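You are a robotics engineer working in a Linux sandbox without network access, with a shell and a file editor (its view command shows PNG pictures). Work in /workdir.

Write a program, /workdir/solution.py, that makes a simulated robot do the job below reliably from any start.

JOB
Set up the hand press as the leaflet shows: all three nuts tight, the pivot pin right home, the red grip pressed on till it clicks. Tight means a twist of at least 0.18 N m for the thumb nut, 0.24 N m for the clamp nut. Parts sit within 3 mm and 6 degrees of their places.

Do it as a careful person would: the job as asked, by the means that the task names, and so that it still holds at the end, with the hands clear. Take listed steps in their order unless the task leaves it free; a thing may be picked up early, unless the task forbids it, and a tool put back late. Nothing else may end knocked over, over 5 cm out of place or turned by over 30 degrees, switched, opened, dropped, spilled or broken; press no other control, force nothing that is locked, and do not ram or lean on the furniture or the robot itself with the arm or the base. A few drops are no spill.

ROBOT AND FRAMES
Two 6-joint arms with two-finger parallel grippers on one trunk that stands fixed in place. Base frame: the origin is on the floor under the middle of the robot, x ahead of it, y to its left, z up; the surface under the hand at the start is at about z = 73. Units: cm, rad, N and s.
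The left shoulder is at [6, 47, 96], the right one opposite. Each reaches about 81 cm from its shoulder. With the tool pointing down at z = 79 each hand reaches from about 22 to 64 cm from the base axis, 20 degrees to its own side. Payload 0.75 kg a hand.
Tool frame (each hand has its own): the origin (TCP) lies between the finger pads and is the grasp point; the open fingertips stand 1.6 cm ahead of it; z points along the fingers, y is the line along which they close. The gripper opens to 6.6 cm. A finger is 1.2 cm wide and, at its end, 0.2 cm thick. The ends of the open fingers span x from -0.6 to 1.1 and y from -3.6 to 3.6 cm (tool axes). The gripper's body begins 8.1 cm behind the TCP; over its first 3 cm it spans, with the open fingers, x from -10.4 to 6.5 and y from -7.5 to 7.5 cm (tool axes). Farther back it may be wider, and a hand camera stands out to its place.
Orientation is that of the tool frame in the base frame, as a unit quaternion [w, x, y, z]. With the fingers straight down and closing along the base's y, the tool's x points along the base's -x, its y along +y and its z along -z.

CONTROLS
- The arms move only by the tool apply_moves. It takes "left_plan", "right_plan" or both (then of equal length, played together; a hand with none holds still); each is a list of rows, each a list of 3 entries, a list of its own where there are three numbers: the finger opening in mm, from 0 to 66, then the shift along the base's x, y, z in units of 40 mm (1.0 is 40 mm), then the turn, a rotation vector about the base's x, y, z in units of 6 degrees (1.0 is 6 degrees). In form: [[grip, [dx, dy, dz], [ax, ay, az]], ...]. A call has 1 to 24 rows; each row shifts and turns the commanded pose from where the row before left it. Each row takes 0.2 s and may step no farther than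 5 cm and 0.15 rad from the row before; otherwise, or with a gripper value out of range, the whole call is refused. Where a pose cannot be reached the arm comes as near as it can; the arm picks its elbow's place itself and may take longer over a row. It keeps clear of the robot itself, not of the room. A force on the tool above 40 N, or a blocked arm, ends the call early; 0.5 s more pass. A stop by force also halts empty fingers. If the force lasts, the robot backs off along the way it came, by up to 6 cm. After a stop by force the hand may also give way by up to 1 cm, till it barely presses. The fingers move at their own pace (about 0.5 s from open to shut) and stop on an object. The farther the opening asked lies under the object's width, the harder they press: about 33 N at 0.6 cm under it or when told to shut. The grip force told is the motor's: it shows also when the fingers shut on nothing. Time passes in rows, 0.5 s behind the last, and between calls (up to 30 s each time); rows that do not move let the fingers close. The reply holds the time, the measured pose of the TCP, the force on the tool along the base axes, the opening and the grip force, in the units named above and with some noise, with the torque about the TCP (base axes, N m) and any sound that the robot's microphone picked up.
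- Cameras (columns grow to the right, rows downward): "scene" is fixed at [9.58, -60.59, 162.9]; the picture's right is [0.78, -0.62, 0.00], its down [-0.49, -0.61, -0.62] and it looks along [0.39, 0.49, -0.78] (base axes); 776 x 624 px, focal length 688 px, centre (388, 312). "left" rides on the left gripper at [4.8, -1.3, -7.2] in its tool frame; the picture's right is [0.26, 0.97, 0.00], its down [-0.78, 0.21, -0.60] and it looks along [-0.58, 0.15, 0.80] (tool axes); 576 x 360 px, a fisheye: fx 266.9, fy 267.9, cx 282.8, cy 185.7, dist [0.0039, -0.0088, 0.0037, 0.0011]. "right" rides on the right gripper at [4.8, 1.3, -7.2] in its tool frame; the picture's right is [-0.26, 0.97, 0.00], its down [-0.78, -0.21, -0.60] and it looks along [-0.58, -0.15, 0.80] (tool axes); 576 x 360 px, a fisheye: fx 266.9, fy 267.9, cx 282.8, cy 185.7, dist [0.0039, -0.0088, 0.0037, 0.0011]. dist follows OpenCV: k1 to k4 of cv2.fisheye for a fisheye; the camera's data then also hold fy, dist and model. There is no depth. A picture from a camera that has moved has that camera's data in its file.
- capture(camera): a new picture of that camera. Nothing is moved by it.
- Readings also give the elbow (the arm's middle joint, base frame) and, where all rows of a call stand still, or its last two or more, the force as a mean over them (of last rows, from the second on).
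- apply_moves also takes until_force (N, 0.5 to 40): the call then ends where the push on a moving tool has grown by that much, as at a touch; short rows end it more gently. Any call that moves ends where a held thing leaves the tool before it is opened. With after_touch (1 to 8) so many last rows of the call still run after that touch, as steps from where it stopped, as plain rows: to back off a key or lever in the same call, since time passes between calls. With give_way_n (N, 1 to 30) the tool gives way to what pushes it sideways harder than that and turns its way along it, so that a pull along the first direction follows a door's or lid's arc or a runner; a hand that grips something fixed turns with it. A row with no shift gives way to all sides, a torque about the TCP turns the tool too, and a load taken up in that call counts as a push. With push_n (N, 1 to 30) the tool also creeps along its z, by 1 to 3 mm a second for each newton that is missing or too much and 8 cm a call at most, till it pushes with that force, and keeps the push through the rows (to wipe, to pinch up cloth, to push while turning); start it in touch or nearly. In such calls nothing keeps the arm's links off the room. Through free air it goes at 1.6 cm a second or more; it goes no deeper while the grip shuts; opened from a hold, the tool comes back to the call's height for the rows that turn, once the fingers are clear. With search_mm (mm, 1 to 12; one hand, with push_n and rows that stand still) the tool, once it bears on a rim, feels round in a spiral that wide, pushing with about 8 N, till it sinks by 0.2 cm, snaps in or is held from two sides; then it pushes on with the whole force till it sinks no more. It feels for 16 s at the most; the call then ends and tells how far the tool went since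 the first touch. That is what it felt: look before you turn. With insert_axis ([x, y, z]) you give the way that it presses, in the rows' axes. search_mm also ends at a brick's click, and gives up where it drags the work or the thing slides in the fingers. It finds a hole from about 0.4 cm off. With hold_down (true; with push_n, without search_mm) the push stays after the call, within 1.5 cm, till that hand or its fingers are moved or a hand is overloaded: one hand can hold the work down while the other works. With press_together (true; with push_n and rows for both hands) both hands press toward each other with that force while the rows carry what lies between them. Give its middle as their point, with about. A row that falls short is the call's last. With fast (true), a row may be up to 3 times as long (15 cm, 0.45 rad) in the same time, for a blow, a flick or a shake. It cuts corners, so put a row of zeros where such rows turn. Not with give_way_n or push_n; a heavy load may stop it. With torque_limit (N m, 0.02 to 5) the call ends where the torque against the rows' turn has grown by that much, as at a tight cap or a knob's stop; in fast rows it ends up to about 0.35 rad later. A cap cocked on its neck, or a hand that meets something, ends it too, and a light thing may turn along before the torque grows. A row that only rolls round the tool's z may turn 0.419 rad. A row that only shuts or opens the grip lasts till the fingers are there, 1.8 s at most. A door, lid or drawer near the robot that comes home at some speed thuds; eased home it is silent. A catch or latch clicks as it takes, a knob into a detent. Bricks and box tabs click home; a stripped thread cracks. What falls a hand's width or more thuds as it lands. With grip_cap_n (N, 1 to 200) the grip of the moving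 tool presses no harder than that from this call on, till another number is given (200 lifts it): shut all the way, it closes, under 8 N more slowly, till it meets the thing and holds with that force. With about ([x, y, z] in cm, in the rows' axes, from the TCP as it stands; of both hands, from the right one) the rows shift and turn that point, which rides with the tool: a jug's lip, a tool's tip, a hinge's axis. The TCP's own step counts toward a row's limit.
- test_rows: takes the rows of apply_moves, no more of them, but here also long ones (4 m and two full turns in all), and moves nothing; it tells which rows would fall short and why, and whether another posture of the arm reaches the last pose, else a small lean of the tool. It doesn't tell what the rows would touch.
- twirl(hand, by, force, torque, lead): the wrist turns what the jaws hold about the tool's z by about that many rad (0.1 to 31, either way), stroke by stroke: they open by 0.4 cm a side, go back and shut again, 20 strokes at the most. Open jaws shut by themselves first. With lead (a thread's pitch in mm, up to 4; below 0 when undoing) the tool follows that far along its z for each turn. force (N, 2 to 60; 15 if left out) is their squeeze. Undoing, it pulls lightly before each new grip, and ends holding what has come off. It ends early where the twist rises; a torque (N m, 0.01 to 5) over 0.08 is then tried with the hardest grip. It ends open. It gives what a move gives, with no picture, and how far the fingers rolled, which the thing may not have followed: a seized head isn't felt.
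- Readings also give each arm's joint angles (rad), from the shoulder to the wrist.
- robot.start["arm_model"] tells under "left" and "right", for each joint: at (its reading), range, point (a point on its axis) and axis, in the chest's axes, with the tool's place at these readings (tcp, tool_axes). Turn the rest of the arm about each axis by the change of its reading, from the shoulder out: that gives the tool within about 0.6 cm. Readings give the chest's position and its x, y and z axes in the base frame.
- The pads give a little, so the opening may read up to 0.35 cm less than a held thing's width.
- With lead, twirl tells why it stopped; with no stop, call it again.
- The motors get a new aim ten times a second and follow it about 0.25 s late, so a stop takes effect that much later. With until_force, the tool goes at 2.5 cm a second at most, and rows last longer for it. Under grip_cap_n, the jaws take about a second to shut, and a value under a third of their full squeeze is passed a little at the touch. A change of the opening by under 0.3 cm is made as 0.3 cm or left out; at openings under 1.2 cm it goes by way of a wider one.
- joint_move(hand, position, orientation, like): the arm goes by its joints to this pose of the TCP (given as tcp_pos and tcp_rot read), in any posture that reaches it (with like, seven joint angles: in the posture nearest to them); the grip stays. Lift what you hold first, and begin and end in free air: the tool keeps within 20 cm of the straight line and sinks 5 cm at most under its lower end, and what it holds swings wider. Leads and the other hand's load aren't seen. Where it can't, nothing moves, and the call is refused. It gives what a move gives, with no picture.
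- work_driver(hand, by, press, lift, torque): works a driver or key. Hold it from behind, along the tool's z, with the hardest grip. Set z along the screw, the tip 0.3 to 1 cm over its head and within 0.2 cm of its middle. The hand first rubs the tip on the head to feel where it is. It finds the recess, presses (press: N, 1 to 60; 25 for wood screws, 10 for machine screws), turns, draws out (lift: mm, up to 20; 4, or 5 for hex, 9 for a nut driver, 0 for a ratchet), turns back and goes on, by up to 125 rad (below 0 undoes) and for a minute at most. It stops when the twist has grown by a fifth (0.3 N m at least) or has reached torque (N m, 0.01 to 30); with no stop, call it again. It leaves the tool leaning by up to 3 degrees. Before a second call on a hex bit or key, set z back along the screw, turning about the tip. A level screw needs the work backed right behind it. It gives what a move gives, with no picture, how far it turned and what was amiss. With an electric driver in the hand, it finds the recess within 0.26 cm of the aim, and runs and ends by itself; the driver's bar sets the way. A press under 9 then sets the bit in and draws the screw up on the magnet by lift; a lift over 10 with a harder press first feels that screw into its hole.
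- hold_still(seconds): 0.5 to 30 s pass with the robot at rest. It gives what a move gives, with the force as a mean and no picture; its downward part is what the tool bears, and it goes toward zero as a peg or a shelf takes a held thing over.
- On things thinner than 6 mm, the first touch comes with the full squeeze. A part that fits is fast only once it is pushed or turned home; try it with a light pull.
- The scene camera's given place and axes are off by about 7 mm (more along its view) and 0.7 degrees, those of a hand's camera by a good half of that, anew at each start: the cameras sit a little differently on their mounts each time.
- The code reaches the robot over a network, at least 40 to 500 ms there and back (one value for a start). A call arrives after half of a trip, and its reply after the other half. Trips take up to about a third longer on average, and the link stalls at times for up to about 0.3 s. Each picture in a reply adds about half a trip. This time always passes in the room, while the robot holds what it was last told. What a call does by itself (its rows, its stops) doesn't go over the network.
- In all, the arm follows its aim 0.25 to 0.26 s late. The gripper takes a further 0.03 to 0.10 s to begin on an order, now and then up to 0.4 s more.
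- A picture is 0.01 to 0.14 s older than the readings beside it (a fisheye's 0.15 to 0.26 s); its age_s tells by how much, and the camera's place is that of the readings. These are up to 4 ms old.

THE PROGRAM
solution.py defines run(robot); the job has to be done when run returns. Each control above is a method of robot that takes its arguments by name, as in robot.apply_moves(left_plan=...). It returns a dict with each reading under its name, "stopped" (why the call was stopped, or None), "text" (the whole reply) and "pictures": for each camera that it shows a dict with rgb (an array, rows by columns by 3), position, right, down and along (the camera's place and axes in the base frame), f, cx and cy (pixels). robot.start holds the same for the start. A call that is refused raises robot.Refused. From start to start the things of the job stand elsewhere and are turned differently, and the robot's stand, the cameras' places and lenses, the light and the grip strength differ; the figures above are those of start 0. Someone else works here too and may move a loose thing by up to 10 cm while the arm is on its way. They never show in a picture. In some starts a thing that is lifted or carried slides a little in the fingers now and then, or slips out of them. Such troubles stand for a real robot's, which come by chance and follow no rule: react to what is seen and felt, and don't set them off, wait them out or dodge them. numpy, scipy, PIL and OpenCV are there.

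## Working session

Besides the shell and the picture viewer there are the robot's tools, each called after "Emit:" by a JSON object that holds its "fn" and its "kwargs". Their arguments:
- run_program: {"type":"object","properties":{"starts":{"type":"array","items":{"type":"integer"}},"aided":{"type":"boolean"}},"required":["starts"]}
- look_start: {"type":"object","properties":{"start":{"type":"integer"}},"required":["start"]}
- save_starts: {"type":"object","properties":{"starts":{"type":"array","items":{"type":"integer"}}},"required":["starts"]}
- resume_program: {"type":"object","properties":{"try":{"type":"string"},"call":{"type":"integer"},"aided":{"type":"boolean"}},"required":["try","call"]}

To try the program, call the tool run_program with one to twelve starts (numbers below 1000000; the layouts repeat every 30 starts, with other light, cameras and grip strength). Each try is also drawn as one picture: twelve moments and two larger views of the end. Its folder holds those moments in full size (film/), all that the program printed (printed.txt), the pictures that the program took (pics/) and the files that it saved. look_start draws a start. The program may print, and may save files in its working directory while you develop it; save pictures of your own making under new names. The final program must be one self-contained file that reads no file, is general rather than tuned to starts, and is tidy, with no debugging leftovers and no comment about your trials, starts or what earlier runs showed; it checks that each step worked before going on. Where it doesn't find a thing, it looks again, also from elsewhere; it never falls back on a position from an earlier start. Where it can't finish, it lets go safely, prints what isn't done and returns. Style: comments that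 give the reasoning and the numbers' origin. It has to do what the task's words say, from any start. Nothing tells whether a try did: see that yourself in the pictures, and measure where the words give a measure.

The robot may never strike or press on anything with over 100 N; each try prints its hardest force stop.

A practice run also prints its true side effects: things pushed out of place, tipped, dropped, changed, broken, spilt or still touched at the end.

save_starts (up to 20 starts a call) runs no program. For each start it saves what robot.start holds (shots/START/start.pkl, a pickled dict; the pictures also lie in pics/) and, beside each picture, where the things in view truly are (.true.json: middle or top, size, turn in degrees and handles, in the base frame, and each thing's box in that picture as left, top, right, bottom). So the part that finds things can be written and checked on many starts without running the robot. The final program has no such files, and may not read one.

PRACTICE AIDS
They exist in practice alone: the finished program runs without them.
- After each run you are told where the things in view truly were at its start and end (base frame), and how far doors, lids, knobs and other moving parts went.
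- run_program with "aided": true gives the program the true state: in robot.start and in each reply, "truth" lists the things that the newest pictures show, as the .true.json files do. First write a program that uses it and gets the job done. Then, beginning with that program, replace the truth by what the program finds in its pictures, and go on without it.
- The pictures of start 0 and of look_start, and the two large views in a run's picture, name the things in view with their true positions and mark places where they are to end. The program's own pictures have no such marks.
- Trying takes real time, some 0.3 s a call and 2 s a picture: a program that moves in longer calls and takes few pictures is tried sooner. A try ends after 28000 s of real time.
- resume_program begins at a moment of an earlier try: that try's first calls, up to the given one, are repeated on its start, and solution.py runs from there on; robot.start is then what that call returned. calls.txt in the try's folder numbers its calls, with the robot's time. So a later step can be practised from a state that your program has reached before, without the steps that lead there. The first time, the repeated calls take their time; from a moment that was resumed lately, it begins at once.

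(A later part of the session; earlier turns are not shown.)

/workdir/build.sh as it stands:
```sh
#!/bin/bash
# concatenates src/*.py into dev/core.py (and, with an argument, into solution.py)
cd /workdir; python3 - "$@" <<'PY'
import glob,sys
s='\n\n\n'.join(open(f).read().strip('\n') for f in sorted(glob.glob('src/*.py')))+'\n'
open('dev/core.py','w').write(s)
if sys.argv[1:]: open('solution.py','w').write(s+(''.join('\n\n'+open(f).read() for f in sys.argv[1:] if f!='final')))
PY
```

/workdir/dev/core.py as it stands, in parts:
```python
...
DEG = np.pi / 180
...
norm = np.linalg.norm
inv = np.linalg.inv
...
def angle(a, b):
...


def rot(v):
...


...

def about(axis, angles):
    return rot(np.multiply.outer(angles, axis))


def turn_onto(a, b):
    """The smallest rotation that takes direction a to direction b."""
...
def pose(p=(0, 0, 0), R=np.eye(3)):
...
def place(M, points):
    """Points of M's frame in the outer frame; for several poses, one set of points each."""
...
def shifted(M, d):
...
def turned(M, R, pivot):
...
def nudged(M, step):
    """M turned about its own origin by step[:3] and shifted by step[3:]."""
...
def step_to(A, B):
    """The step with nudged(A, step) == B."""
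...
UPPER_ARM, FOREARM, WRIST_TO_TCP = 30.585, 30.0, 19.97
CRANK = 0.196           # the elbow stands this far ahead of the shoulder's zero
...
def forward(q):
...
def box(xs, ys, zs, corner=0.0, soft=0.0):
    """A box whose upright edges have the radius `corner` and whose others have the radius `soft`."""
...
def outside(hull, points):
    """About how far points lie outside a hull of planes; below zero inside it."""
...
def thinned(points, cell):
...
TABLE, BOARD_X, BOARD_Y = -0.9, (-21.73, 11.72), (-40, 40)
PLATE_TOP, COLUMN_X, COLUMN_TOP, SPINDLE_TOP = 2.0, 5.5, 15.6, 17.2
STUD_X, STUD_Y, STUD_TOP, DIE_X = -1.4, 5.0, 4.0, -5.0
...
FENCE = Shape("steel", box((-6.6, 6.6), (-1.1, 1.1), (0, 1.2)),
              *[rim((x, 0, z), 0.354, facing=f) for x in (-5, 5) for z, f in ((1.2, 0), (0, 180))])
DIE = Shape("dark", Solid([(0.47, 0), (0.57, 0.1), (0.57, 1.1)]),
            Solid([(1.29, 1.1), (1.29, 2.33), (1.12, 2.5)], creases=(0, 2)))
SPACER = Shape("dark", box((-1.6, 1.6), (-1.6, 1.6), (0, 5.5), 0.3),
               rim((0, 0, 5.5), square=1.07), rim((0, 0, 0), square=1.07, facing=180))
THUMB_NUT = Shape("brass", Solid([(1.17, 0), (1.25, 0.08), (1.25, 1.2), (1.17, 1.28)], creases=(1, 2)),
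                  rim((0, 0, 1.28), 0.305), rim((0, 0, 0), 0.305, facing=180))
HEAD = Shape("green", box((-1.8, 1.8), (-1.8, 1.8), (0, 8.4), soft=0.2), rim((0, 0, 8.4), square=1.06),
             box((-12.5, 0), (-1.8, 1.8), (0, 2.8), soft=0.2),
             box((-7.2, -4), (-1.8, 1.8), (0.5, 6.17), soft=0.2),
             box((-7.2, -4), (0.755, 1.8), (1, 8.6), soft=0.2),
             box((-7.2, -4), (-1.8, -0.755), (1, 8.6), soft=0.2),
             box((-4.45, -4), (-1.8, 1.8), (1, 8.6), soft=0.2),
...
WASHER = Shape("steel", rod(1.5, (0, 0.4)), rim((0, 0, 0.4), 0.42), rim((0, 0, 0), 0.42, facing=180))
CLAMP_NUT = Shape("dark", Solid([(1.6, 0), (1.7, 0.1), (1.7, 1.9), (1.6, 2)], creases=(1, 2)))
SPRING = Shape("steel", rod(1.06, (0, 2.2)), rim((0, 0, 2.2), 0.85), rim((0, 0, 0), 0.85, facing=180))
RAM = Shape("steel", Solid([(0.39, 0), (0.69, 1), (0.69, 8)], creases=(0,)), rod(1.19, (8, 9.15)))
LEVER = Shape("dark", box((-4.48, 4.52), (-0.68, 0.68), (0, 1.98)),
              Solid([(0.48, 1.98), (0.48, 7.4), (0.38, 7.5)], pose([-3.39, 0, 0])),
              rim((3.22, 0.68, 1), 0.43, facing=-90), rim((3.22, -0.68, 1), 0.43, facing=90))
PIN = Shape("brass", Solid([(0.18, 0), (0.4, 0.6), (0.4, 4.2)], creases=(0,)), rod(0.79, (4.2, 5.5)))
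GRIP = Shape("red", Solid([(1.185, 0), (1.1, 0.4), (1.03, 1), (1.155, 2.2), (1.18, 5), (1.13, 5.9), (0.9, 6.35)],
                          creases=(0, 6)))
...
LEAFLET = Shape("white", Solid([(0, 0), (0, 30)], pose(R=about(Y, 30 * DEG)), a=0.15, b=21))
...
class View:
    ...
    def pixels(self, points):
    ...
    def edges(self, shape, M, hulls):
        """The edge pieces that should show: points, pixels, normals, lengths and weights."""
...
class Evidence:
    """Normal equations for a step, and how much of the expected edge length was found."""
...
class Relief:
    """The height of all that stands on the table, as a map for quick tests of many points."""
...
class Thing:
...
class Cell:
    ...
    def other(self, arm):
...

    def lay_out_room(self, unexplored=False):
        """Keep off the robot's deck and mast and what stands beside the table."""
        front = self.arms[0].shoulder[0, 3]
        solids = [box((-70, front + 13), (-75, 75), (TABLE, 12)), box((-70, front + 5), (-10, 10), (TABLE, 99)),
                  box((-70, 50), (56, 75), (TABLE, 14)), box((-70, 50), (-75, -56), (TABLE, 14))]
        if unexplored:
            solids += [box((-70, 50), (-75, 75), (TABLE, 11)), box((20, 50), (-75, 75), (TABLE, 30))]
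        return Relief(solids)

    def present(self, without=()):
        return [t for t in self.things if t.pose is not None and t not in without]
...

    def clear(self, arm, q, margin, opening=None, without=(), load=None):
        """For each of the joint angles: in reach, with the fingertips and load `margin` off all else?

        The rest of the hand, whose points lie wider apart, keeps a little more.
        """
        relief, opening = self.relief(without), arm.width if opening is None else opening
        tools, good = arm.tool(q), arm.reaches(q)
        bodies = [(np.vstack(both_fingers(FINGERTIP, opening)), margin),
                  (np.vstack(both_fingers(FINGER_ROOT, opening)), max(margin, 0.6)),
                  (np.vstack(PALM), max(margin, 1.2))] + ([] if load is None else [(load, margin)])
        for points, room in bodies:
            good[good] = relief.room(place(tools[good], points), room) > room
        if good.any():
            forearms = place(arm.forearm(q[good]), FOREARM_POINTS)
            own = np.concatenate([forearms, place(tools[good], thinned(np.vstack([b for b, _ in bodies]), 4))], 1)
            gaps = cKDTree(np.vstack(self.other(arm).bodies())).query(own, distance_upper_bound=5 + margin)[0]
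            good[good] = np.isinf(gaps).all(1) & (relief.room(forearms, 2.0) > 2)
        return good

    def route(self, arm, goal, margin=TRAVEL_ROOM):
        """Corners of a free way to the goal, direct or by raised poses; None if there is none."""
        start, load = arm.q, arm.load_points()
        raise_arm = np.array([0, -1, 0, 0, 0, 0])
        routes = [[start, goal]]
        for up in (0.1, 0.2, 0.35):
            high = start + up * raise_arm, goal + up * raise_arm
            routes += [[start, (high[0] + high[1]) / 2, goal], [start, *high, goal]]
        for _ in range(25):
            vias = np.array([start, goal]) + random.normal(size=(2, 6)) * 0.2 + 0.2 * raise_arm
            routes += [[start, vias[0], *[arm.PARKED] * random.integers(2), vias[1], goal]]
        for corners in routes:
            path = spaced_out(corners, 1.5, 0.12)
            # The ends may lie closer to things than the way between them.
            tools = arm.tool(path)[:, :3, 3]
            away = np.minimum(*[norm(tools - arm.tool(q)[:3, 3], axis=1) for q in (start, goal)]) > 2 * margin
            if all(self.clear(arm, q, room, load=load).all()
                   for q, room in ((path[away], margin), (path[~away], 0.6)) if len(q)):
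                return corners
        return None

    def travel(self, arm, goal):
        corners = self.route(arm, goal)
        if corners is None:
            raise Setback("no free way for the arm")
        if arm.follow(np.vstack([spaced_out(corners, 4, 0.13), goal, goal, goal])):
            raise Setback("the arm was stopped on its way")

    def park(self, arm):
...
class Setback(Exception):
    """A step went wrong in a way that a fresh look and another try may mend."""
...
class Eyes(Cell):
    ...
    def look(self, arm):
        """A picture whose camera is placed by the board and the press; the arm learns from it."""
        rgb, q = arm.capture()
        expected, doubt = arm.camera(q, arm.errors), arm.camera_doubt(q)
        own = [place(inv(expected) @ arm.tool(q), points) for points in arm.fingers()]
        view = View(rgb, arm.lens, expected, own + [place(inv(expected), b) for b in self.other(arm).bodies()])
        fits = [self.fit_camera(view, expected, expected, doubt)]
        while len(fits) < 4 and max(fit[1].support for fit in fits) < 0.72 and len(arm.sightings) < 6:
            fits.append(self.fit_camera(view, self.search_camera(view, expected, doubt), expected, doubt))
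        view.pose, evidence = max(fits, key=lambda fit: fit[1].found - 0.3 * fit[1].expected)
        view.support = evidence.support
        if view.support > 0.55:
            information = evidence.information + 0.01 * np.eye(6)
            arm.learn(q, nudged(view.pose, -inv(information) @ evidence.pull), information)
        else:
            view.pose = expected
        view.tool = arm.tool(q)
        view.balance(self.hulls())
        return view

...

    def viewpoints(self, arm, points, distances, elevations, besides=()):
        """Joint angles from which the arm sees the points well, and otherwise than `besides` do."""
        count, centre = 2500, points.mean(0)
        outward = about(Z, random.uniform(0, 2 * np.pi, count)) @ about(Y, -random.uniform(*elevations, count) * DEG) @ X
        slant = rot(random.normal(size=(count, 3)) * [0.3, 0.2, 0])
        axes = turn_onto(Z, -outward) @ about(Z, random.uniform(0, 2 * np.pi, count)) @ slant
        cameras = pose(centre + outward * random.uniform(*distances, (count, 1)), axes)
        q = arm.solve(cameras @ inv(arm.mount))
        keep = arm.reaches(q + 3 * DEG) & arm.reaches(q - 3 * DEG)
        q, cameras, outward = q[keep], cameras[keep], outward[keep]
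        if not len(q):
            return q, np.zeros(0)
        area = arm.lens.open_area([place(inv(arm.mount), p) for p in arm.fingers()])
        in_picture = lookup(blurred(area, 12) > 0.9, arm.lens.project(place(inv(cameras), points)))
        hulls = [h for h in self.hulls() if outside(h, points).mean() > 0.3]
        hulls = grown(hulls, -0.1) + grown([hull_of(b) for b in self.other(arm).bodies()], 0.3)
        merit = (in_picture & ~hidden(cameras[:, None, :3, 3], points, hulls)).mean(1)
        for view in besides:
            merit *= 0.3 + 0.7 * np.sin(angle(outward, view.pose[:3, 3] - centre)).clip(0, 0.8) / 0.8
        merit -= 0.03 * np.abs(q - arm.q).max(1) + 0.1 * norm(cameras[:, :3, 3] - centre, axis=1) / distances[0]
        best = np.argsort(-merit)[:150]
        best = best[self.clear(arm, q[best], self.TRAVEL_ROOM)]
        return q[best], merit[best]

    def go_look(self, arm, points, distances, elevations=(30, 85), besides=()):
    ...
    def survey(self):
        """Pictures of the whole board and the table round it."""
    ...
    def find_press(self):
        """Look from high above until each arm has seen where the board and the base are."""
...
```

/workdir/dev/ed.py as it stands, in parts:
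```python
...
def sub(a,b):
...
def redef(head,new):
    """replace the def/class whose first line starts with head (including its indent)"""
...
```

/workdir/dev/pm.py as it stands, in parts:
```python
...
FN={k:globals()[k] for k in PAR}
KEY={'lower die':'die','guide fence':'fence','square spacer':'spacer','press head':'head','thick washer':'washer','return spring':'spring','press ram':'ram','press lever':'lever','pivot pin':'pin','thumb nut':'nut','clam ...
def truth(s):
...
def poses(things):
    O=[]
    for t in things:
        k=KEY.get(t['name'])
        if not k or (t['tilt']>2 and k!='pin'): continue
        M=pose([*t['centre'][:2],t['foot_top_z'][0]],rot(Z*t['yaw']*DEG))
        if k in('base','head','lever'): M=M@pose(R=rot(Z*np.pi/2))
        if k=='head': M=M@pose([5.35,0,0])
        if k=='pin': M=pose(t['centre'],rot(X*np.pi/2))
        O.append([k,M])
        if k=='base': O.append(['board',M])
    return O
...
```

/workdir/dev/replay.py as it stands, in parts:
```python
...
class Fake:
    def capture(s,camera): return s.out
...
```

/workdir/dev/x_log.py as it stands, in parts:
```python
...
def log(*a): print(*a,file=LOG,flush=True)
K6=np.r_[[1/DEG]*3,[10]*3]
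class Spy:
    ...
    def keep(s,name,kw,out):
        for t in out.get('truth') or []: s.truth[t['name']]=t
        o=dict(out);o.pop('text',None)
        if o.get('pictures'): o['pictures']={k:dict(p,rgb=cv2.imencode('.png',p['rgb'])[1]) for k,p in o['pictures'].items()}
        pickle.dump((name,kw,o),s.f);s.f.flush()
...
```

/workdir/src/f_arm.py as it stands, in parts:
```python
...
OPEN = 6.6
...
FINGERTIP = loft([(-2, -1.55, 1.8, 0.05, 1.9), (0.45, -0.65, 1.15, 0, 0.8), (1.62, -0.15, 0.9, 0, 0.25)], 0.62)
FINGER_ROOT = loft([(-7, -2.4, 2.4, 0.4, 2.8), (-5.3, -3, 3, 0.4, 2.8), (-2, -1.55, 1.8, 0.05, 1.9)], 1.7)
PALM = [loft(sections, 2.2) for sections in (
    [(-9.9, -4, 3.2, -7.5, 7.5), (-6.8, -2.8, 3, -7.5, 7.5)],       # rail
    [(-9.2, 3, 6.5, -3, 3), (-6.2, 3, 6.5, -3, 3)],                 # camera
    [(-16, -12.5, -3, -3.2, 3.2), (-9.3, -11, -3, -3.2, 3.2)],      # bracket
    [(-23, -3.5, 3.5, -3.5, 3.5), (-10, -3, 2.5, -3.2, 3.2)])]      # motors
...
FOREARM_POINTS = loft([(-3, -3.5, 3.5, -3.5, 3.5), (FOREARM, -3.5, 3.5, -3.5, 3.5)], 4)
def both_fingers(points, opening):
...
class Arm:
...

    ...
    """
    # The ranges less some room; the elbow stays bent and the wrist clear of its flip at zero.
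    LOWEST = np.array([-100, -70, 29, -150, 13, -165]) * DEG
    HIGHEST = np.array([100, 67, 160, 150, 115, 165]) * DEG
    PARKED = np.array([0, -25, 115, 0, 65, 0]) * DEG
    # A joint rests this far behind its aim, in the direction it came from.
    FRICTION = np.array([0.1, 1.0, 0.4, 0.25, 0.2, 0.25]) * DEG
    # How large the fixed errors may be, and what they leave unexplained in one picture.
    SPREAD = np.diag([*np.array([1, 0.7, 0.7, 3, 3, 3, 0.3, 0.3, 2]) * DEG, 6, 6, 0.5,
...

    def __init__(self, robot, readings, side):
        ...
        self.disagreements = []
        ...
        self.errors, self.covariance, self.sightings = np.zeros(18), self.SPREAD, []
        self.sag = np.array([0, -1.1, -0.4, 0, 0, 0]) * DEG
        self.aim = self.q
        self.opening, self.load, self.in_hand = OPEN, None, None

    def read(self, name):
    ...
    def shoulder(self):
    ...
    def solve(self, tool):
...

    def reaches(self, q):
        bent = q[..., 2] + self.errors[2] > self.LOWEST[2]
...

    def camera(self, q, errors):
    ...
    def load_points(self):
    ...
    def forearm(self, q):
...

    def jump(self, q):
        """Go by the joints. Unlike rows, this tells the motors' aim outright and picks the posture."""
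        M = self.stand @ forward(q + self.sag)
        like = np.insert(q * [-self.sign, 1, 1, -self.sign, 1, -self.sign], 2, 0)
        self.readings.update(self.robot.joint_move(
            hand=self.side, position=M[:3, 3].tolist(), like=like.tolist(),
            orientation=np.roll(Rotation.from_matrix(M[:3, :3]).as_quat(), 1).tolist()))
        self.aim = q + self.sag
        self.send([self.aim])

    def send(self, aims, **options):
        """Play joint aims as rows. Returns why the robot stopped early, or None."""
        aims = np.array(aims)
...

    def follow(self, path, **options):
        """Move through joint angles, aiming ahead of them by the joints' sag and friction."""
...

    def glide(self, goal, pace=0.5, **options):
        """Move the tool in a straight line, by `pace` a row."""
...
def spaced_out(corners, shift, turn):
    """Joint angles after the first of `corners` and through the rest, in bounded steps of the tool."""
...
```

View /workdir/tmp/a.jpg

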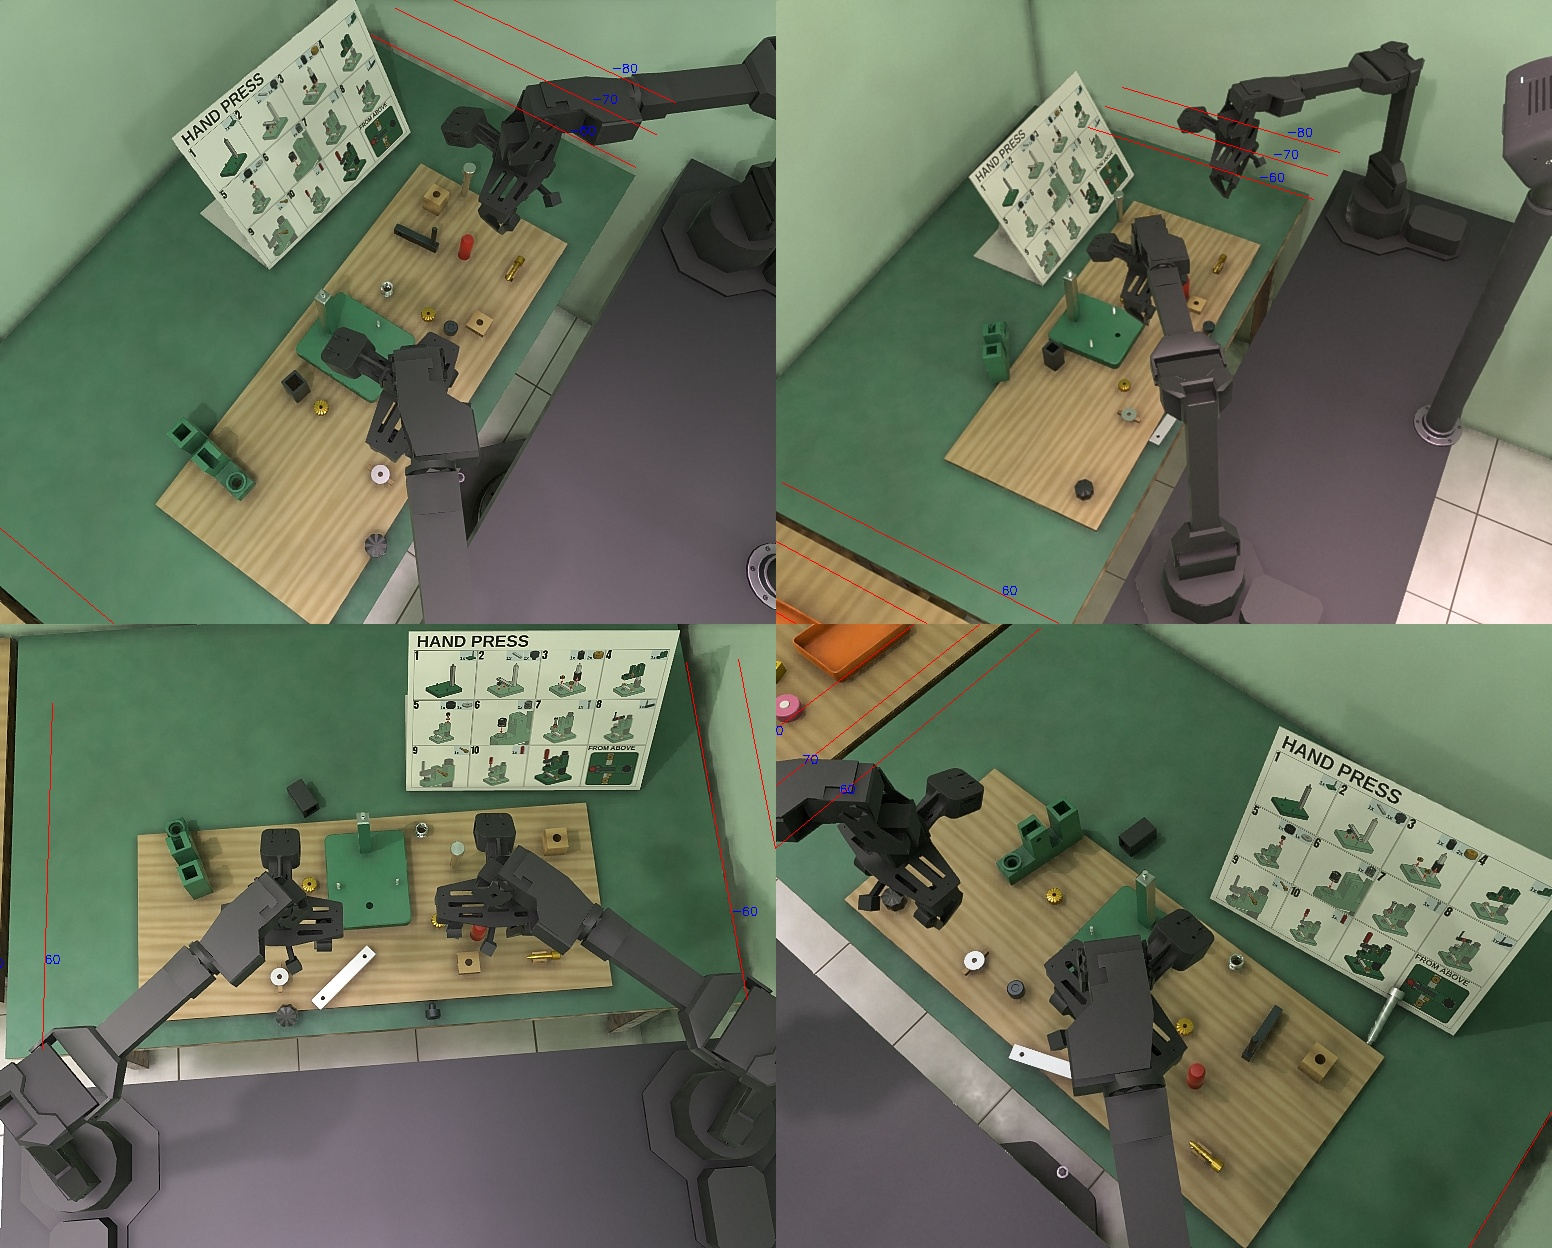

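```bash
cd /workdir
cat > src/i_part.py <<'E'
# ---------------------------------------------------------------- the job's parts

class Part(Thing):
    """A loose part: where it belongs, which turns leave it the same, and how it can be held.

    It goes into its place along `way`, and meets the press `entry` before it is home.
    A pinch is (point, closing direction, width); the hand may be tilted about that direction.
    """
    PAD_MIDDLE = 0.35                   # the tool's x at the middle of a pad
    BITES = (0.3, 0.65, 0.95, 1.2)      # the tool's z at the pinch; the fingers end at 1.62

    def __init__(self, name, shape, goal, entry, pinches, turns=36, flips=False, way=-Z):
        super().__init__(name, shape)
        self.goal, self.entry, self.way, self.round = goal, entry, way, turns > 4
        self.symmetries = pose(R=about(Z, np.arange(turns) * 2 * np.pi / turns))
        if flips:
            over = turned(np.eye(4), about(X, np.pi), shape.centre)
            self.symmetries = np.concatenate([self.symmetries, self.symmetries @ over])
        grasps = []
        for (point, closing, width), bite in itertools.product(pinches, self.BITES):
            downward = np.transpose([np.cross(closing, -Z), closing, -Z])
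            tilted = about(closing, np.arange(-180, 180, 7.5) * DEG) @ downward
            tools = pose(point, tilted) @ pose([-self.PAD_MIDDLE, 0, -bite])
            hand = place(tools, np.vstack(both_fingers(np.vstack([FINGERTIP, FINGER_ROOT]), width + 1) + PALM))
            gaps = np.min([outside(s.hull, hand).min(1) for s in shape.solids], axis=0)
            grasps += [(tool, width, bite) for tool in tools[gaps > 0.3]]
        self.grasps, self.widths, self.bites = map(np.array, zip(*grasps))

    def short_of(self, M, gap):
        return shifted(M, -gap * self.way)


def list_parts():
    """The parts in the leaflet's order. Each height is the sum of what lies beneath."""
    def on_column(z):
        return pose([COLUMN_X, 0, z])

    def round_at(*levels):
        return [((0, 0, z), Y, 2 * radius) for z, radius in levels]

    def either_way(*pinches):
        return [(point, sign * closing, width) for point, closing, width in pinches for sign in (1, -1)]

    return [
        Part("fence", FENCE, pose([STUD_X, 0, PLATE_TOP], about(Z, np.pi / 2)), 2.0,
             [((x, 0, 0.7), Y, 2.2) for x in (0, -2.5, 2.5)], turns=2, flips=True),
        Part("die", DIE, pose([DIE_X, 0, 0.9]), 1.1, round_at((1.8, 1.29))),
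        Part("spacer", SPACER, on_column(PLATE_TOP), 13.6, round_at((4.3, 1.6), (2.75, 1.6)), turns=4, flips=True),
        *[Part(f"{side} thumb nut", THUMB_NUT, pose([STUD_X, y, 3.2]), 0.8, round_at((0.75, 1.22)))
          for side, y in (("left", STUD_Y), ("right", -STUD_Y))],
        Part("head", HEAD, on_column(7.5), 8.1,
             either_way(((-4.9, 0, 5.6), Y, 3.6), ((-5.6, 1, 5), X, 3.2), ((-5.6, -1, 5), X, 3.2),
                        ((0, 1, 7.6), X, 3.6), ((0, -1, 7.6), X, 3.6)), turns=1),
        Part("washer", WASHER, on_column(15.9), 1.3, round_at((0.2, 1.5)), flips=True),
        Part("clamp nut", CLAMP_NUT, on_column(16.3), 0.9, round_at((1.1, 1.7))),
        Part("spring", SPRING, pose([DIE_X, 0, 10.3]), 0.5, round_at((1.5, 1.06)), flips=True),
        Part("ram", RAM, pose([DIE_X, 0, 4.5]), 8.0, round_at((8.6, 1.19))),
        Part("lever", LEVER, pose([-3.52, 0, 13.7]), 2.4, either_way(((-0.5, 0, 1.2), Y, 1.36)), turns=1),
        Part("pivot pin", PIN, pose([-0.3, 2.4, 14.7], about(X, np.pi / 2)), 4.2, round_at((4.9, 0.79)), way=Y),
        Part("red grip", GRIP, pose([-6.91, 0, 16.4]), 4.8, round_at((4.6, 1.17), (3.2, 1.16)))]
E
cat > src/j_hands.py <<'E'
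# ---------------------------------------------------------------- picking up and setting down

@dataclasses.dataclass
class Carry:
    """One arm's way of taking a part from `start` to `end`."""
    merit: float
    arm: Arm
    grasp: np.ndarray
    width: float
    start: np.ndarray
    end: np.ndarray


class Hands(Eyes):
    NARROW, WIDE = 1.1, 2.4     # how much wider than a part the fingers open, where they must and may

    def holds(self, arm, part, M, shifts):
        """The merit of each grasp (columns) on each of the part's turns (rows) when it is at M.

        The hand must be clear there, and the arm must reach the part's pose shifted by all `shifts`.
        """
        tools = (M @ part.symmetries[:, None] @ part.grasps).reshape(-1, 4, 4)
        keep = np.flatnonzero(tools[:, 2, 2] < 0.1)
        for shift in (0 * Z, *shifts):
            keep = keep[arm.reaches(arm.solve(shifted(tools[keep], shift)), 2 * DEG)]
        q, widths = arm.solve(tools[keep]), part.widths[keep % len(part.widths)]
        free = self.clear(arm, q, 0.2, widths + self.NARROW, [part], alone=True)
        keep, q, widths = keep[free], q[free], widths[free]
        merit = np.full(len(tools), -np.inf)
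        merit[keep] = (0.5 * self.clear(arm, q, 0.2, widths + self.WIDE, [part], alone=True, beside=0.6)
                       + 0.3 * arm.reaches(arm.solve(shifted(tools[keep], shifts[-1])), 12 * DEG)
                       + 0.3 * arm.reaches(q, 12 * DEG) - 0.5 * tools[keep, 2, 2] - 0.05 * np.abs(q[:, 5]))
        return merit.reshape(len(part.symmetries), -1)

    def best_carry(self, arm, part, start, at_start, end, at_end):
        lopsided = norm(place(inv(part.grasps), part.shape.centre)[:, ::2] - [Part.PAD_MIDDLE, 0.6], axis=1)
        merit = at_start.max(0) + at_end.max(0) - 0.6 * part.bites - 0.1 * lopsided
        g = merit.argmax()
        return Carry(merit[g], arm, part.grasps[g], part.widths[g], start @ part.symmetries[at_start[:, g].argmax()],
                     end @ part.symmetries[at_end[:, g].argmax()])

    def hover(self, arm, tool):
        """Go to the lowest pose straight above `tool` that leaves room to travel."""
        q = arm.solve(shifted(tool, np.outer(np.arange(0, 12, 0.5), Z)))
        for margin in (self.TRAVEL_ROOM, 1.0):
            free = self.clear(arm, q, margin, load=arm.load_points())
            if free.any():
                return self.travel(arm, q[free][0])
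        raise Setback("no room above the place")

    def pick(self, part, carry):
        arm, part.pose = carry.arm, carry.start
        at_part = arm.solve(part.pose @ carry.grasp)[None]
        roomy = self.clear(arm, at_part, 0.2, carry.width + self.WIDE, [part], beside=0.6)[0]
        arm.opening = min(OPEN, carry.width + (self.WIDE if roomy else self.NARROW))
        self.hover(arm, part.pose @ carry.grasp)
        self.confirm(part, self.look(arm))
        tool = part.pose @ carry.grasp
        for height in (1.5, 0.5, 0):
            arm.glide(shifted(tool, height * Z))
        arm.grip(0)
        if abs(arm.width - carry.width) > 0.45:
            arm.grip(min(OPEN, arm.width + self.WIDE))
            raise Setback(f"the {part.name} isn't between the fingers")
        arm.load, arm.in_hand = part, inv(arm.tool()) @ part.pose
        arm.in_hand = shifted(arm.in_hand, -Y * (arm.in_hand @ carry.grasp)[1, 3])     # the fingers centre it
        self.rise(arm)

    def rise(self, arm):
        """Straight up, till there is room to travel."""
        tools = shifted(arm.tool(), np.outer(np.arange(1, 20, 0.5), Z))
        for margin in (self.TRAVEL_ROOM, 1.0):
            free = self.clear(arm, arm.solve(tools), margin, load=arm.load_points())
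            if free.any():
                return arm.glide(tools[free][0], pace=1.0)

    def release(self, arm):
        part = arm.load
        part.pose, arm.load = arm.tool() @ arm.in_hand, None
        arm.grip(min(OPEN, arm.width + self.NARROW + 0.2))

    def confirm(self, part, view):
        M, evidence = self.fit_part(part, part.pose, [view], np.diag([0.003, 0.003, 0.05, 0.2, 0.2, 0.02]) ** 2)
        if evidence.support < 0.5:
            raise Setback(f"the {part.name} is no longer where it was")
        part.pose = M

    def measure_load(self, arm, focus):
        """Fit the held part to a picture from each hand, so that the arm's own errors cancel."""
        part, watcher = arm.load, self.other(arm)
        views = [self.go_look(watcher, focus, (15, 26), (10, 60), [arm.camera(arm.q, arm.errors)]), self.look(arm)]
        axes = np.kron(np.eye(2), arm.tool()[:3, :3])
        doubt = axes @ np.diag([1.5 * DEG, 5 * DEG, 1.5 * DEG, 0.3, 0.2, 0.3]) ** 2 @ axes.T
        part.pose, evidence = self.fit_part(part, part.pose, views, doubt)
        arm.in_hand = inv(views[1].tool) @ part.pose
        return views, evidence
E
./py - <<'E'
from ed import *
redef('def about(','''
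def about(axis, angles):
    cross = np.cross(np.eye(3), axis)
    return np.eye(3) + np.multiply.outer(np.sin(angles), cross) + np.multiply.outer(1 - np.cos(angles), cross @ cross)
''')
redef('    def reaches(','''
    def reaches(self, q, spare=0.0):
        q = q + self.errors[:6]
        # Rolled far round, the hand's bracket meets the forearm unless the wrist is fairly straight.
        bracket = q[..., 4] + spare < np.interp(np.abs(q[..., 5]), [60 * DEG, 90 * DEG], [115 * DEG, 78 * DEG])
        # A wall may stand right beside the robot, so the elbow doesn't swing out.
        tucked = self.sign * np.sin(q[..., 0]) * np.sin(q[..., 1] + CRANK) * UPPER_ARM < 2
        return (q > self.LOWEST + spare).all(-1) & (q < self.HIGHEST - spare).all(-1) & bracket & tucked
''')
sub('''    LOWEST = np.array([-100, -70, 29, -150, 13, -165]) * DEG''','''    LOWEST = np.array([-100, -70, 27, -150, 13, -165]) * DEG''')
sub('''    PARKED = np.array([0, -25, 115, 0, 65, 0]) * DEG
    # A joint rests this far behind its aim, in the direction it came from.
    FRICTION = np.array([0.1, 1.0, 0.4, 0.25, 0.2, 0.25]) * DEG
''','''    # With friction and sag, a joint's aim has to lead it by this much: going down and going up.
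    LEADS = np.array([[-0.1, -2.1, -0.8, -0.2, -0.2, -0.2], [0.1, -0.1, 0.0, 0.2, 0.2, 0.2]]) * DEG
''')
sub('''        self.sag = np.array([0, -1.1, -0.4, 0, 0, 0]) * DEG
        self.aim = self.q
''','''        self.parked = np.array([-8 * self.sign, -25, 115, 0, 65, 0]) * DEG
        self.aim, self.leads, self.rising = self.q, self.LEADS.copy(), np.zeros(6, int)
''')
redef('    def jump(','''
    def jump(self, q):
        """Go by the joints. Unlike rows, this tells the motors' aim outright and picks the posture."""
        aim = q + self.LEADS.mean(0)
        M = self.stand @ forward(aim)
        like = np.insert(q * [-self.sign, 1, 1, -self.sign, 1, -self.sign], 2, 0)
        self.readings.update(self.robot.joint_move(
            hand=self.side, position=M[:3, 3].tolist(), like=like.tolist(),
            orientation=np.roll(Rotation.from_matrix(M[:3, :3]).as_quat(), 1).tolist()))
        self.aim = aim
        self.send([aim])
''')
redef('    def follow(','''
    def follow(self, path, touching=False, pause=0, **options):
        """Move through joint angles, aiming ahead by the leads; in free air, measure those anew."""
        aims, last, joints = [self.aim], self.q, np.arange(6)
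        for q in path:
            moving = np.abs(q - last) > 0.015 * DEG
            self.rising, last = np.where(moving, q > last, self.rising), np.where(moving, q, last)
            aims.append(q + self.leads[self.rising, joints])
        stopped = self.send(spaced_out(aims + aims[-1:] * pause, 4.8, 0.145), **options)
        if not (touching or stopped):
            usual = self.LEADS[self.rising, joints]
            self.leads[self.rising, joints] = usual + (self.aim - self.q - usual).clip(-1.2 * DEG, 1.2 * DEG)
        return stopped

    def grip(self, opening, force=200):
        self.opening = opening
        self.send([self.aim] * 2, grip_cap_n=force)
''')
sub('''        if arm.follow(np.vstack([spaced_out(corners, 4, 0.13), goal, goal, goal])):
            raise Setback("the arm was stopped on its way")
''','''        arm.leads = arm.LEADS.copy()
        if arm.follow(spaced_out(corners, 4, 0.13), touching=True, pause=3):
            raise Setback("the arm was stopped on its way")
''')
redef('    def clear(','''
    def clear(self, arm, q, margin, opening=None, without=(), load=None, alone=False, beside=0.0):
        """For each of the joint angles: in reach, with the fingertips and load `margin` off all else?

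        The rest of the hand, whose points lie wider apart, keeps a little more. `alone` leaves the
        other arm out of account, and `beside` asks for more room sideways.
        """
        relief, tools, good = self.relief(without), arm.tool(q), arm.reaches(q)
        opening = np.broadcast_to(max(arm.width, arm.opening) if opening is None else opening, len(q))
        bodies = [(tools @ pose(np.outer(opening, Y * side / 2)), points * [1, side, 1], room)
                  for points, room in ((FINGERTIP, margin), (FINGER_ROOT, max(margin, 0.6))) for side in (1, -1)]
        bodies += [(tools, np.vstack(PALM), max(margin, 1.0))] + ([] if load is None else [(tools, load, margin)])
        for frames, points, room in bodies:
            good[good] = relief.room(place(frames[good], points), max(room, beside)) > room
        if good.any() and not alone:
            forearms = place(arm.forearm(q[good]), FOREARM_POINTS)
            own = np.concatenate([forearms] + [place(frames[good], thinned(p, 4)) for frames, p, _ in bodies], 1)
            gaps = cKDTree(self.other(arm).bulk()).query(own, distance_upper_bound=4 + margin)[0]
            good[good] = np.isinf(gaps).all(1) & (relief.room(forearms, 2.0) > 2)
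        return good
''')
sub('''    def jump(self, q):''','''    def bulk(self):
        return np.vstack(self.bodies() + ([place(self.tool(), self.load_points())] if self.load else []))

    def jump(self, q):''')
redef('    def lay_out_room(','''
    def lay_out_room(self, unexplored=False):
        """Keep off the robot's deck and mast, and within its width: walls may stand beside it."""
        front, left, right = self.arms[0].shoulder[0, 3], self.arms[0].shoulder[1, 3], self.arms[1].shoulder[1, 3]
        solids = [box((-70, front + 13), (-75, 75), (TABLE, 12)), box((-70, front + 5), (right + 37, left - 37), (0, 99)),
                  box((-70, 50), (left + 11, 75), (TABLE, 99)), box((-70, 50), (-75, right - 11), (TABLE, 99))]
        if unexplored:
            solids += [box((-70, 50), (-75, 75), (TABLE, 11)), box((20, 50), (-75, 75), (TABLE, 30))]
        return Relief(solids)
''')
import re
for f in ('g_world','h_eyes'):
    p=f'/workdir/src/{f}.py';s=open(p).read().replace('arm.PARKED','arm.parked');open(p,'w').write(s)
sub('keep = arm.reaches(q + 3 * DEG) & arm.reaches(q - 3 * DEG)','keep = arm.reaches(q, 3 * DEG)')
sub('''        for view in besides:
            merit *= 0.3 + 0.7 * np.sin(angle(outward, view.pose[:3, 3] - centre))''','''        for camera in besides:
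            merit *= 0.3 + 0.7 * np.sin(angle(outward, camera[:3, 3] - centre))''')
sub('''        rgb, q = arm.capture()
''','''        rgb, q = arm.capture()
        for holder in self.arms:
            if holder.load:
                holder.load.pose = holder.tool() @ holder.in_hand
''')
sub('''    def viewpoints(''','''    def fit_part(self, part, start, views, doubt, reaches=(8, 5, 3, 2, 2)):
        """The pose that best fits the views, given the doubt about `start` at the part's middle."""
        hulls, middle = self.hulls([part]), pose(part.shape.centre)
        M, step = start @ middle, np.zeros(6)
        for reach in reaches:
            M = nudged(M, step)
            evidence = sum((view.evidence(part.shape, M @ inv(middle), hulls, reach, M[:3, 3]) for view in views),
                           Evidence())
            step = inv(evidence.information + inv(doubt)) @ (evidence.pull + inv(doubt) @ step_to(M, start @ middle))
        return nudged(M, step) @ inv(middle), evidence

    def viewpoints(''')
E
cat > dev/x_truth.py <<'E'
KEY={'lower die':'die','guide fence':'fence','square spacer':'spacer','press head':'head','thick washer':'washer','return spring':'spring','press ram':'ram','press lever':'lever','pivot pin':'pivot pin','thumb nut':'thumb nut','clamp nut':'clamp nut','lever grip':'red grip'}
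def from_truth(c,parts,things):
    base=[t for t in things if t['name']=='press base'][0];o=np.array([*base['centre'][:2],73.9])
    P={p.name:p for p in parts}
    for t in things:
        k=KEY.get(t['name'])
        if t['name']=='leaflet':
            c.things=[x for x in c.things if x.name!='leaflet']+[Thing('leaflet',LEAFLET,pose([*(t['centre']-o)[:2],TABLE],about(Z,(t['yaw']+90)*DEG))@pose([-9.6,0,0]))];c.things[-1].fitted=False
        if not k: continue
        M=pose(np.array([*t['centre'][:2],t['foot_top_z'][0]])-o,about(Z,t['yaw']*DEG))
        if k in('head','lever'): M=M@pose(R=about(Z,np.pi/2))
        if k=='head': M=M@pose([5.35,0,0])
        if k=='pivot pin': M=pose(t['centre']-o,about(X,np.pi/2))@pose([0,0,-2.75])
        if k=='thumb nut': k=('left ' if M[1,3]>0 else 'right ')+k
        P[k].pose=M
    return P
def draw(v,things,z=1,crop=None):
    im=cv2.resize(v.rgb[...,::-1],None,fx=z,fy=z,interpolation=cv2.INTER_CUBIC).copy()
    things=[t for t in things if t.pose is not None]
    for t in things:
        H=[s.hull@inv(o.pose) for o in things if o is not t for s in o.shape.solids]
        for u in v.edges(t.shape,t.pose,H)[1]: cv2.circle(im,tuple(np.round(((u+0.5)*z-0.5)*8).astype(int).tolist()),6,(255,0,255),-1,cv2.LINE_AA,3)
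    if crop is not None: im=cv2.getRectSubPix(im,(crop[1],crop[1]),tuple(((v.pixels(crop[0])+.5)*z).clip(0,5000).tolist()))
    return im
def snap(c,name,views,at):
    cv2.imwrite('s%03d_%s.jpg'%(c.robot.n,name.replace(' ','_')),np.hstack([draw(v,c.things,2,(at,480)) for v in views]))
def st(a,tag,goal=None):
    log('%4d %5.0f %-8s'%(a.robot.n,a.readings['time_s'],tag),a.side[0],'err',None if goal is None else step_to(goal,a.tool()@(a.in_hand if a.load else np.eye(4)))*K6,'F',a.read('wrist_force'),'T',a.read('ft_torque'),'w',a.width,a.read('grasp_force'),'lag',(a.aim-a.q)/DEG,a.readings['stopped'] or '')
E
sed -i "s/for t in out.get('truth') or \[\]: s.truth\[t\['name'\]\]=t/for t in out.get('truth') or []: s.truth[t['name'],t['name']=='thumb nut' and t['centre'][1]>-2.5]=t/" dev/x_log.py
cat > dev/x_ins.py <<'E'
def run(robot):
    c=Hands(Spy(robot));c.find_press();V=c.survey()
    parts=list_parts();c.things+=parts;P=from_truth(c,parts,list(c.robot.truth.values()));c.ground=c.lay_out_room()
    for name in ('fence','die','spacer'):
      try:
        p=P[name];t=time.process_time();top=p.entry+1.2+1.6*(name=='spacer')
        carry=max((c.best_carry(a,p,p.pose,c.holds(a,p,p.pose,[5*Z]),p.goal,c.holds(a,p,p.goal,[(top+1)*Z])) for a in c.arms),key=lambda k:k.merit)
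        a=carry.arm;log(name,a.side,carry.merit,'tilt',angle((carry.end@carry.grasp)[:3,2],-Z)/DEG,'cpu',time.process_time()-t)
        c.park(c.other(a));c.pick(p,carry);st(a,'picked');log('moved by look',step_to(carry.start,p.pose)*K6,'inhand',step_to(inv(carry.grasp),a.in_hand)*K6)
        at=lambda gap:p.short_of(carry.end,gap)@inv(a.in_hand)
        c.hover(a,at(top));a.glide(at(top));before=a.in_hand
        focus=place(p.short_of(carry.end,p.entry+.5),p.shape.points)
        views,e=c.measure_load(a,focus);snap(c,name,views,focus.mean(0))
        log('measured',[v.support for v in views],e.support,step_to(before,a.in_hand)*K6)
        if p.round: carry.end=pose(carry.end[:3,3],turn_onto(p.pose[:3,2],carry.end[:3,2])@p.pose[:3,:3])
        E=p.short_of(carry.end,p.entry);ok=0
        for k in range(8):
            for g in (0.9,0.5,0.15): a.glide(at(p.entry+g),pace=.2);st(a,'g%.2f'%g,E)
            a.glide(at(p.entry-.4),pace=.2,touching=True);st(a,'probe',E)
            ok+=(a.tool()@a.in_hand)[2,3]<E[2,3]-.15
            if k>=3 and (a.tool()@a.in_hand)[2,3]<E[2,3]-.15: break
        else: log('FAILED');return
        for g in list(np.arange(p.entry-1.5,0,-2))+[-.3]:
            a.glide(at(g),pace=.3,touching=True);st(a,'in%.1f'%g,p.short_of(carry.end,max(g,0)))
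        c.release(a);c.rise(a);p.pose=p.goal
      except Setback as e: log('SETBACK',e);return
    for a in c.arms: c.park(a)
    log('cpu',time.process_time())
E
./build.sh dev/x_log.py dev/x_truth.py dev/x_ins.py && ./py - <<'E'
from replay import *
t=time.time();P=list_parts();print(time.time()-t,[(p.name,len(p.grasps)) for p in P]); print(abs(about(X,.3)-rot(X*.3)).max(),abs(about(Y,np.array([.3,.4]))-rot(np.outer([.3,.4],Y))).max())
print(len(FINGERTIP),len(FINGER_ROOT),[len(p) for p in PALM])
E
```

```text
1.6200635433197021 [('fence', 502), ('die', 192), ('spacer', 384), ('left thumb nut', 192), ('right thumb nut', 192), ('head', 656), ('washer', 192), ('clamp nut', 192), ('spring', 192), ('ram', 192), ('lever', 384), ('pivot pin', 192), ('red grip', 384)]
1.1102230246251565e-16 1.1102230246251565e-16
117 48 [104, 36, 108, 142]
```

Emit:
{"fn": "run_program", "kwargs": {"starts": [0,2,3], "aided": true}}

```text
start 0: the program ran to its end; ended at 60 s after 32 calls; force stops 0; side effects: none; picture: runs/013_start0/film.png
truly, at the start (base frame, cm): lower die middle [46.7, -17.2, 75.1], turned 100.0 degrees; guide fence middle [31.4, -1.8, 74.5], turned 38.0 degrees; square spacer middle [54.0, 5.8, 76.6], turned -37.0 degrees; press head middle [53.7, 15.6, 78.2], turned 112.0 degrees; thick washer middle [34.5, 8.5, 74.9], turned -90.0 degrees; return spring middle [62.1, -39.2, 75.0], turned 162.0 degrees; press ram middle [61.8, -30.6, 78.5], turned -141.0 degrees; press lever middle [53.3, -31.8, 77.6], turned -85.0 degrees; pivot pin middle [34.5, -36.1, 75.5], turned -44.0 degrees; thumb nut middle [40.9, 11.2, 74.5], turned 126.0 degrees; thumb nut middle [41.6, -25.5, 74.5], turned 13.0 degrees; clamp nut middle [30.5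, 27.4, 74.9], turned -167.0 degrees; lever grip middle [47.8, -27.4, 77.1], turned 4.0 degrees; press base middle [50.5, -7.5, 82.5], turned -90.0 degrees; press work board middle [45.5, -7.5, 75.4], turned -90.0 degrees; leaflet middle [77.8, -33.0, 86.3], turned -91.0 degrees
truly, at the end (base frame, cm): lower die middle [46.7, -17.2, 75.1], turned 100.0 degrees; guide fence middle [31.4, -1.8, 74.5], turned 38.0 degrees; square spacer middle [54.0, 5.8, 76.6], turned -37.0 degrees; press head middle [53.7, 15.6, 78.2], turned 112.0 degrees; thick washer middle [34.5, 8.5, 74.9], turned -90.0 degrees; return spring middle [62.1, -39.2, 75.0], turned 162.0 degrees; press ram middle [61.8, -30.6, 78.5], turned -141.0 degrees; press lever middle [53.3, -31.8, 77.6], turned -85.0 degrees; pivot pin middle [34.5, -36.1, 75.5], turned -44.0 degrees; thumb nut middle [40.9, 11.2, 74.5], turned 126.0 degrees; thumb nut middle [41.6, -25.5, 74.5], turned 13.0 degrees; clamp nut middle [30.5, 27.4, 74.9], turned -167.0 degrees; lever grip middle [47.8, -27.4, 77.1], turned 4.0 degrees

start 2: the program ran to its end; ended at 71 s after 34 calls; force stops 0; side effects: none; picture: runs/013_start2/film.png
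truly, at the start (base frame, cm): lower die middle [42.0, -48.9, 74.2], turned 176.0 degrees; guide fence middle [31.4, -4.1, 74.5], turned 97.0 degrees; square spacer middle [49.3, 10.8, 76.6], turned -13.0 degrees; press head middle [50.4, 25.5, 78.2], turned -157.0 degrees; thick washer middle [29.5, 8.5, 74.9], turned -90.0 degrees; return spring middle [52.6, -17.5, 75.0], turned 82.0 degrees; press ram middle [56.7, -24.3, 78.5], turned -79.0 degrees; press lever middle [48.3, -31.8, 77.6], turned -85.0 degrees; pivot pin middle [29.5, -36.1, 75.5], turned -44.0 degrees; thumb nut middle [44.0, 4.1, 74.5], turned 33.0 degrees; thumb nut middle [42.7, -19.7, 74.5], turned -106.0 degrees; clamp nut middle [34.0, 16.8, 74.9], turned -31.0 degrees; lever grip middle [36.4, -27.0, 77.1], turned -139.0 degrees; press base middle [45.5, -7.5, 82.5], turned -90.0 degrees; press work board middle [40.5, -7.5, 75.4], turned -90.0 degrees
truly, at the end (base frame, cm): lower die middle [42.0, -48.9, 74.2], turned 176.0 degrees; guide fence middle [31.4, -4.1, 74.5], turned 97.0 degrees; square spacer middle [49.3, 10.8, 76.6], turned -13.0 degrees; press head middle [50.4, 25.5, 78.2], turned -157.0 degrees; thick washer middle [29.5, 8.5, 74.9], turned -90.0 degrees; return spring middle [52.6, -17.5, 75.0], turned 82.0 degrees; press ram middle [56.7, -24.3, 78.5], turned -79.0 degrees; press lever middle [48.3, -31.8, 77.6], turned -85.0 degrees; pivot pin middle [29.5, -36.1, 75.5], turned -44.0 degrees; thumb nut middle [44.0, 4.1, 74.5], turned 33.0 degrees; thumb nut middle [42.7, -19.7, 74.5], turned -106.0 degrees; clamp nut middle [34.0, 16.8, 74.9], turned -31.0 degrees; lever grip middle [36.4, -27.0, 77.1], turned -139.0 degrees

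start 3: the program ran to its end; ended at 71 s after 34 calls; force stops 0; side effects: none; picture: runs/013_start3/film.png
truly, at the start (base frame, cm): lower die middle [42.2, -37.2, 75.1], turned 31.0 degrees; guide fence middle [38.0, -1.5, 74.5], turned 64.0 degrees; square spacer middle [66.2, 18.6, 76.6], turned -161.0 degrees; press head middle [60.3, 27.9, 78.2], turned -76.0 degrees; thick washer middle [39.5, 13.5, 74.9], turned -90.0 degrees; return spring middle [59.5, -13.7, 75.0], turned -15.0 degrees; press ram middle [56.0, -34.3, 78.5], turned 47.0 degrees; press lever middle [58.3, -26.8, 77.6], turned -85.0 degrees; pivot pin middle [39.5, -31.1, 75.5], turned -44.0 degrees; thumb nut middle [51.7, 11.3, 74.5], turned 126.0 degrees; thumb nut middle [42.9, -13.5, 74.5], turned -45.0 degrees; clamp nut middle [37.5, 28.5, 74.9], turned -36.0 degrees; lever grip middle [45.5, -22.4, 77.1], turned 144.0 degrees; press work board middle [50.5, -2.5, 75.4], turned -90.0 degrees; press base middle [55.5, -2.5, 82.5], turned -90.0 degrees
truly, at the end (base frame, cm): lower die middle [42.2, -37.2, 75.1], turned 31.0 degrees; guide fence middle [38.0, -1.5, 74.5], turned 64.0 degrees; square spacer middle [66.2, 18.6, 76.6], turned -161.0 degrees; press head middle [60.3, 27.9, 78.2], turned -76.0 degrees; thick washer middle [39.5, 13.5, 74.9], turned -90.0 degrees; return spring middle [59.5, -13.7, 75.0], turned -15.0 degrees; press ram middle [56.0, -34.3, 78.5], turned 47.0 degrees; press lever middle [58.3, -26.8, 77.6], turned -85.0 degrees; pivot pin middle [39.5, -31.1, 75.5], turned -44.0 degrees; thumb nut middle [51.7, 11.3, 74.5], turned 126.0 degrees; thumb nut middle [42.9, -13.5, 74.5], turned -45.0 degrees; clamp nut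 middle [37.5, 28.5, 74.9], turned -36.0 degrees; lever grip middle [45.5, -22.4, 77.1], turned 144.0 degrees
```

```bash
cd /workdir && tail -n 30 runs/013_*/log.txt
```

```text
==> runs/013_start0/log.txt <==
fence left -inf tilt 180.0 cpu 0.04924296799999972
SETBACK no room above the place

==> runs/013_start2/log.txt <==
fence left -inf tilt 180.0 cpu 0.048363599999999174
SETBACK no room above the place

==> runs/013_start3/log.txt <==
fence left -inf tilt 180.0 cpu 0.04081294800000013
SETBACK no room above the place
```

```bash
cd /workdir && cat > dev/synth.py <<'E'
from replay import *
import pm
exec(open('/workdir/dev/x_truth.py').read().split('def draw')[0])
import copy
_P=list_parts()
def cell(s,cls=None):
    r=Fake();r.start=pickle.load(open(f'/workdir/shots/{s}/start.pkl','rb'));c=(cls or Hands)(r)
    T=pm.truth(s)
    B=[t for t in T if t['name']=='press base'] or [dict(name='press base',centre=np.add([t for t in T if t['name']=='press work board'][0]['centre'],[5,0,0]))]
    T=T+B;o=np.array([*B[0]['centre'][:2],73.9])
    for a in c.arms: a.guess=shifted(a.stand,-o);setq(a,a.parked)
    parts=[copy.copy(p) for p in _P];c.things=[t for t in c.things if t.name=='press']+parts;c.parts=parts;P=from_truth(c,parts,T);c.ground=c.lay_out_room();c.o=o
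    return c,P
def setq(a,q):
    M=a.stand@forward(q);a.readings[a.side+'_tcp_pos']=M[:3,3];a.readings[a.side+'_tcp_rot']=np.roll(Rotation.from_matrix(M[:3,:3]).as_quat(),1)
E
./py - <<'E'
from synth import *
c,P=cell(0);p=P['fence']
for a in c.arms:
    A=c.holds(a,p,p.pose,[5*Z]);B=c.holds(a,p,p.goal,[4*Z]);print(np.isfinite(A).sum(),np.isfinite(B).sum(),(np.isfinite(A).any(0)&np.isfinite(B).any(0)).sum())
cv2.imwrite('/workdir/tmp/a.jpg',((c.relief().height.clip(-1,12)+1)*19)[::-1,::-1])
E
```

```text
14 0 0
13 0 0[ WARN:0@2.533] global loadsave.cpp:1063 imwrite_ Unsupported depth image for selected encoder is fallbacked to CV_8U.
```

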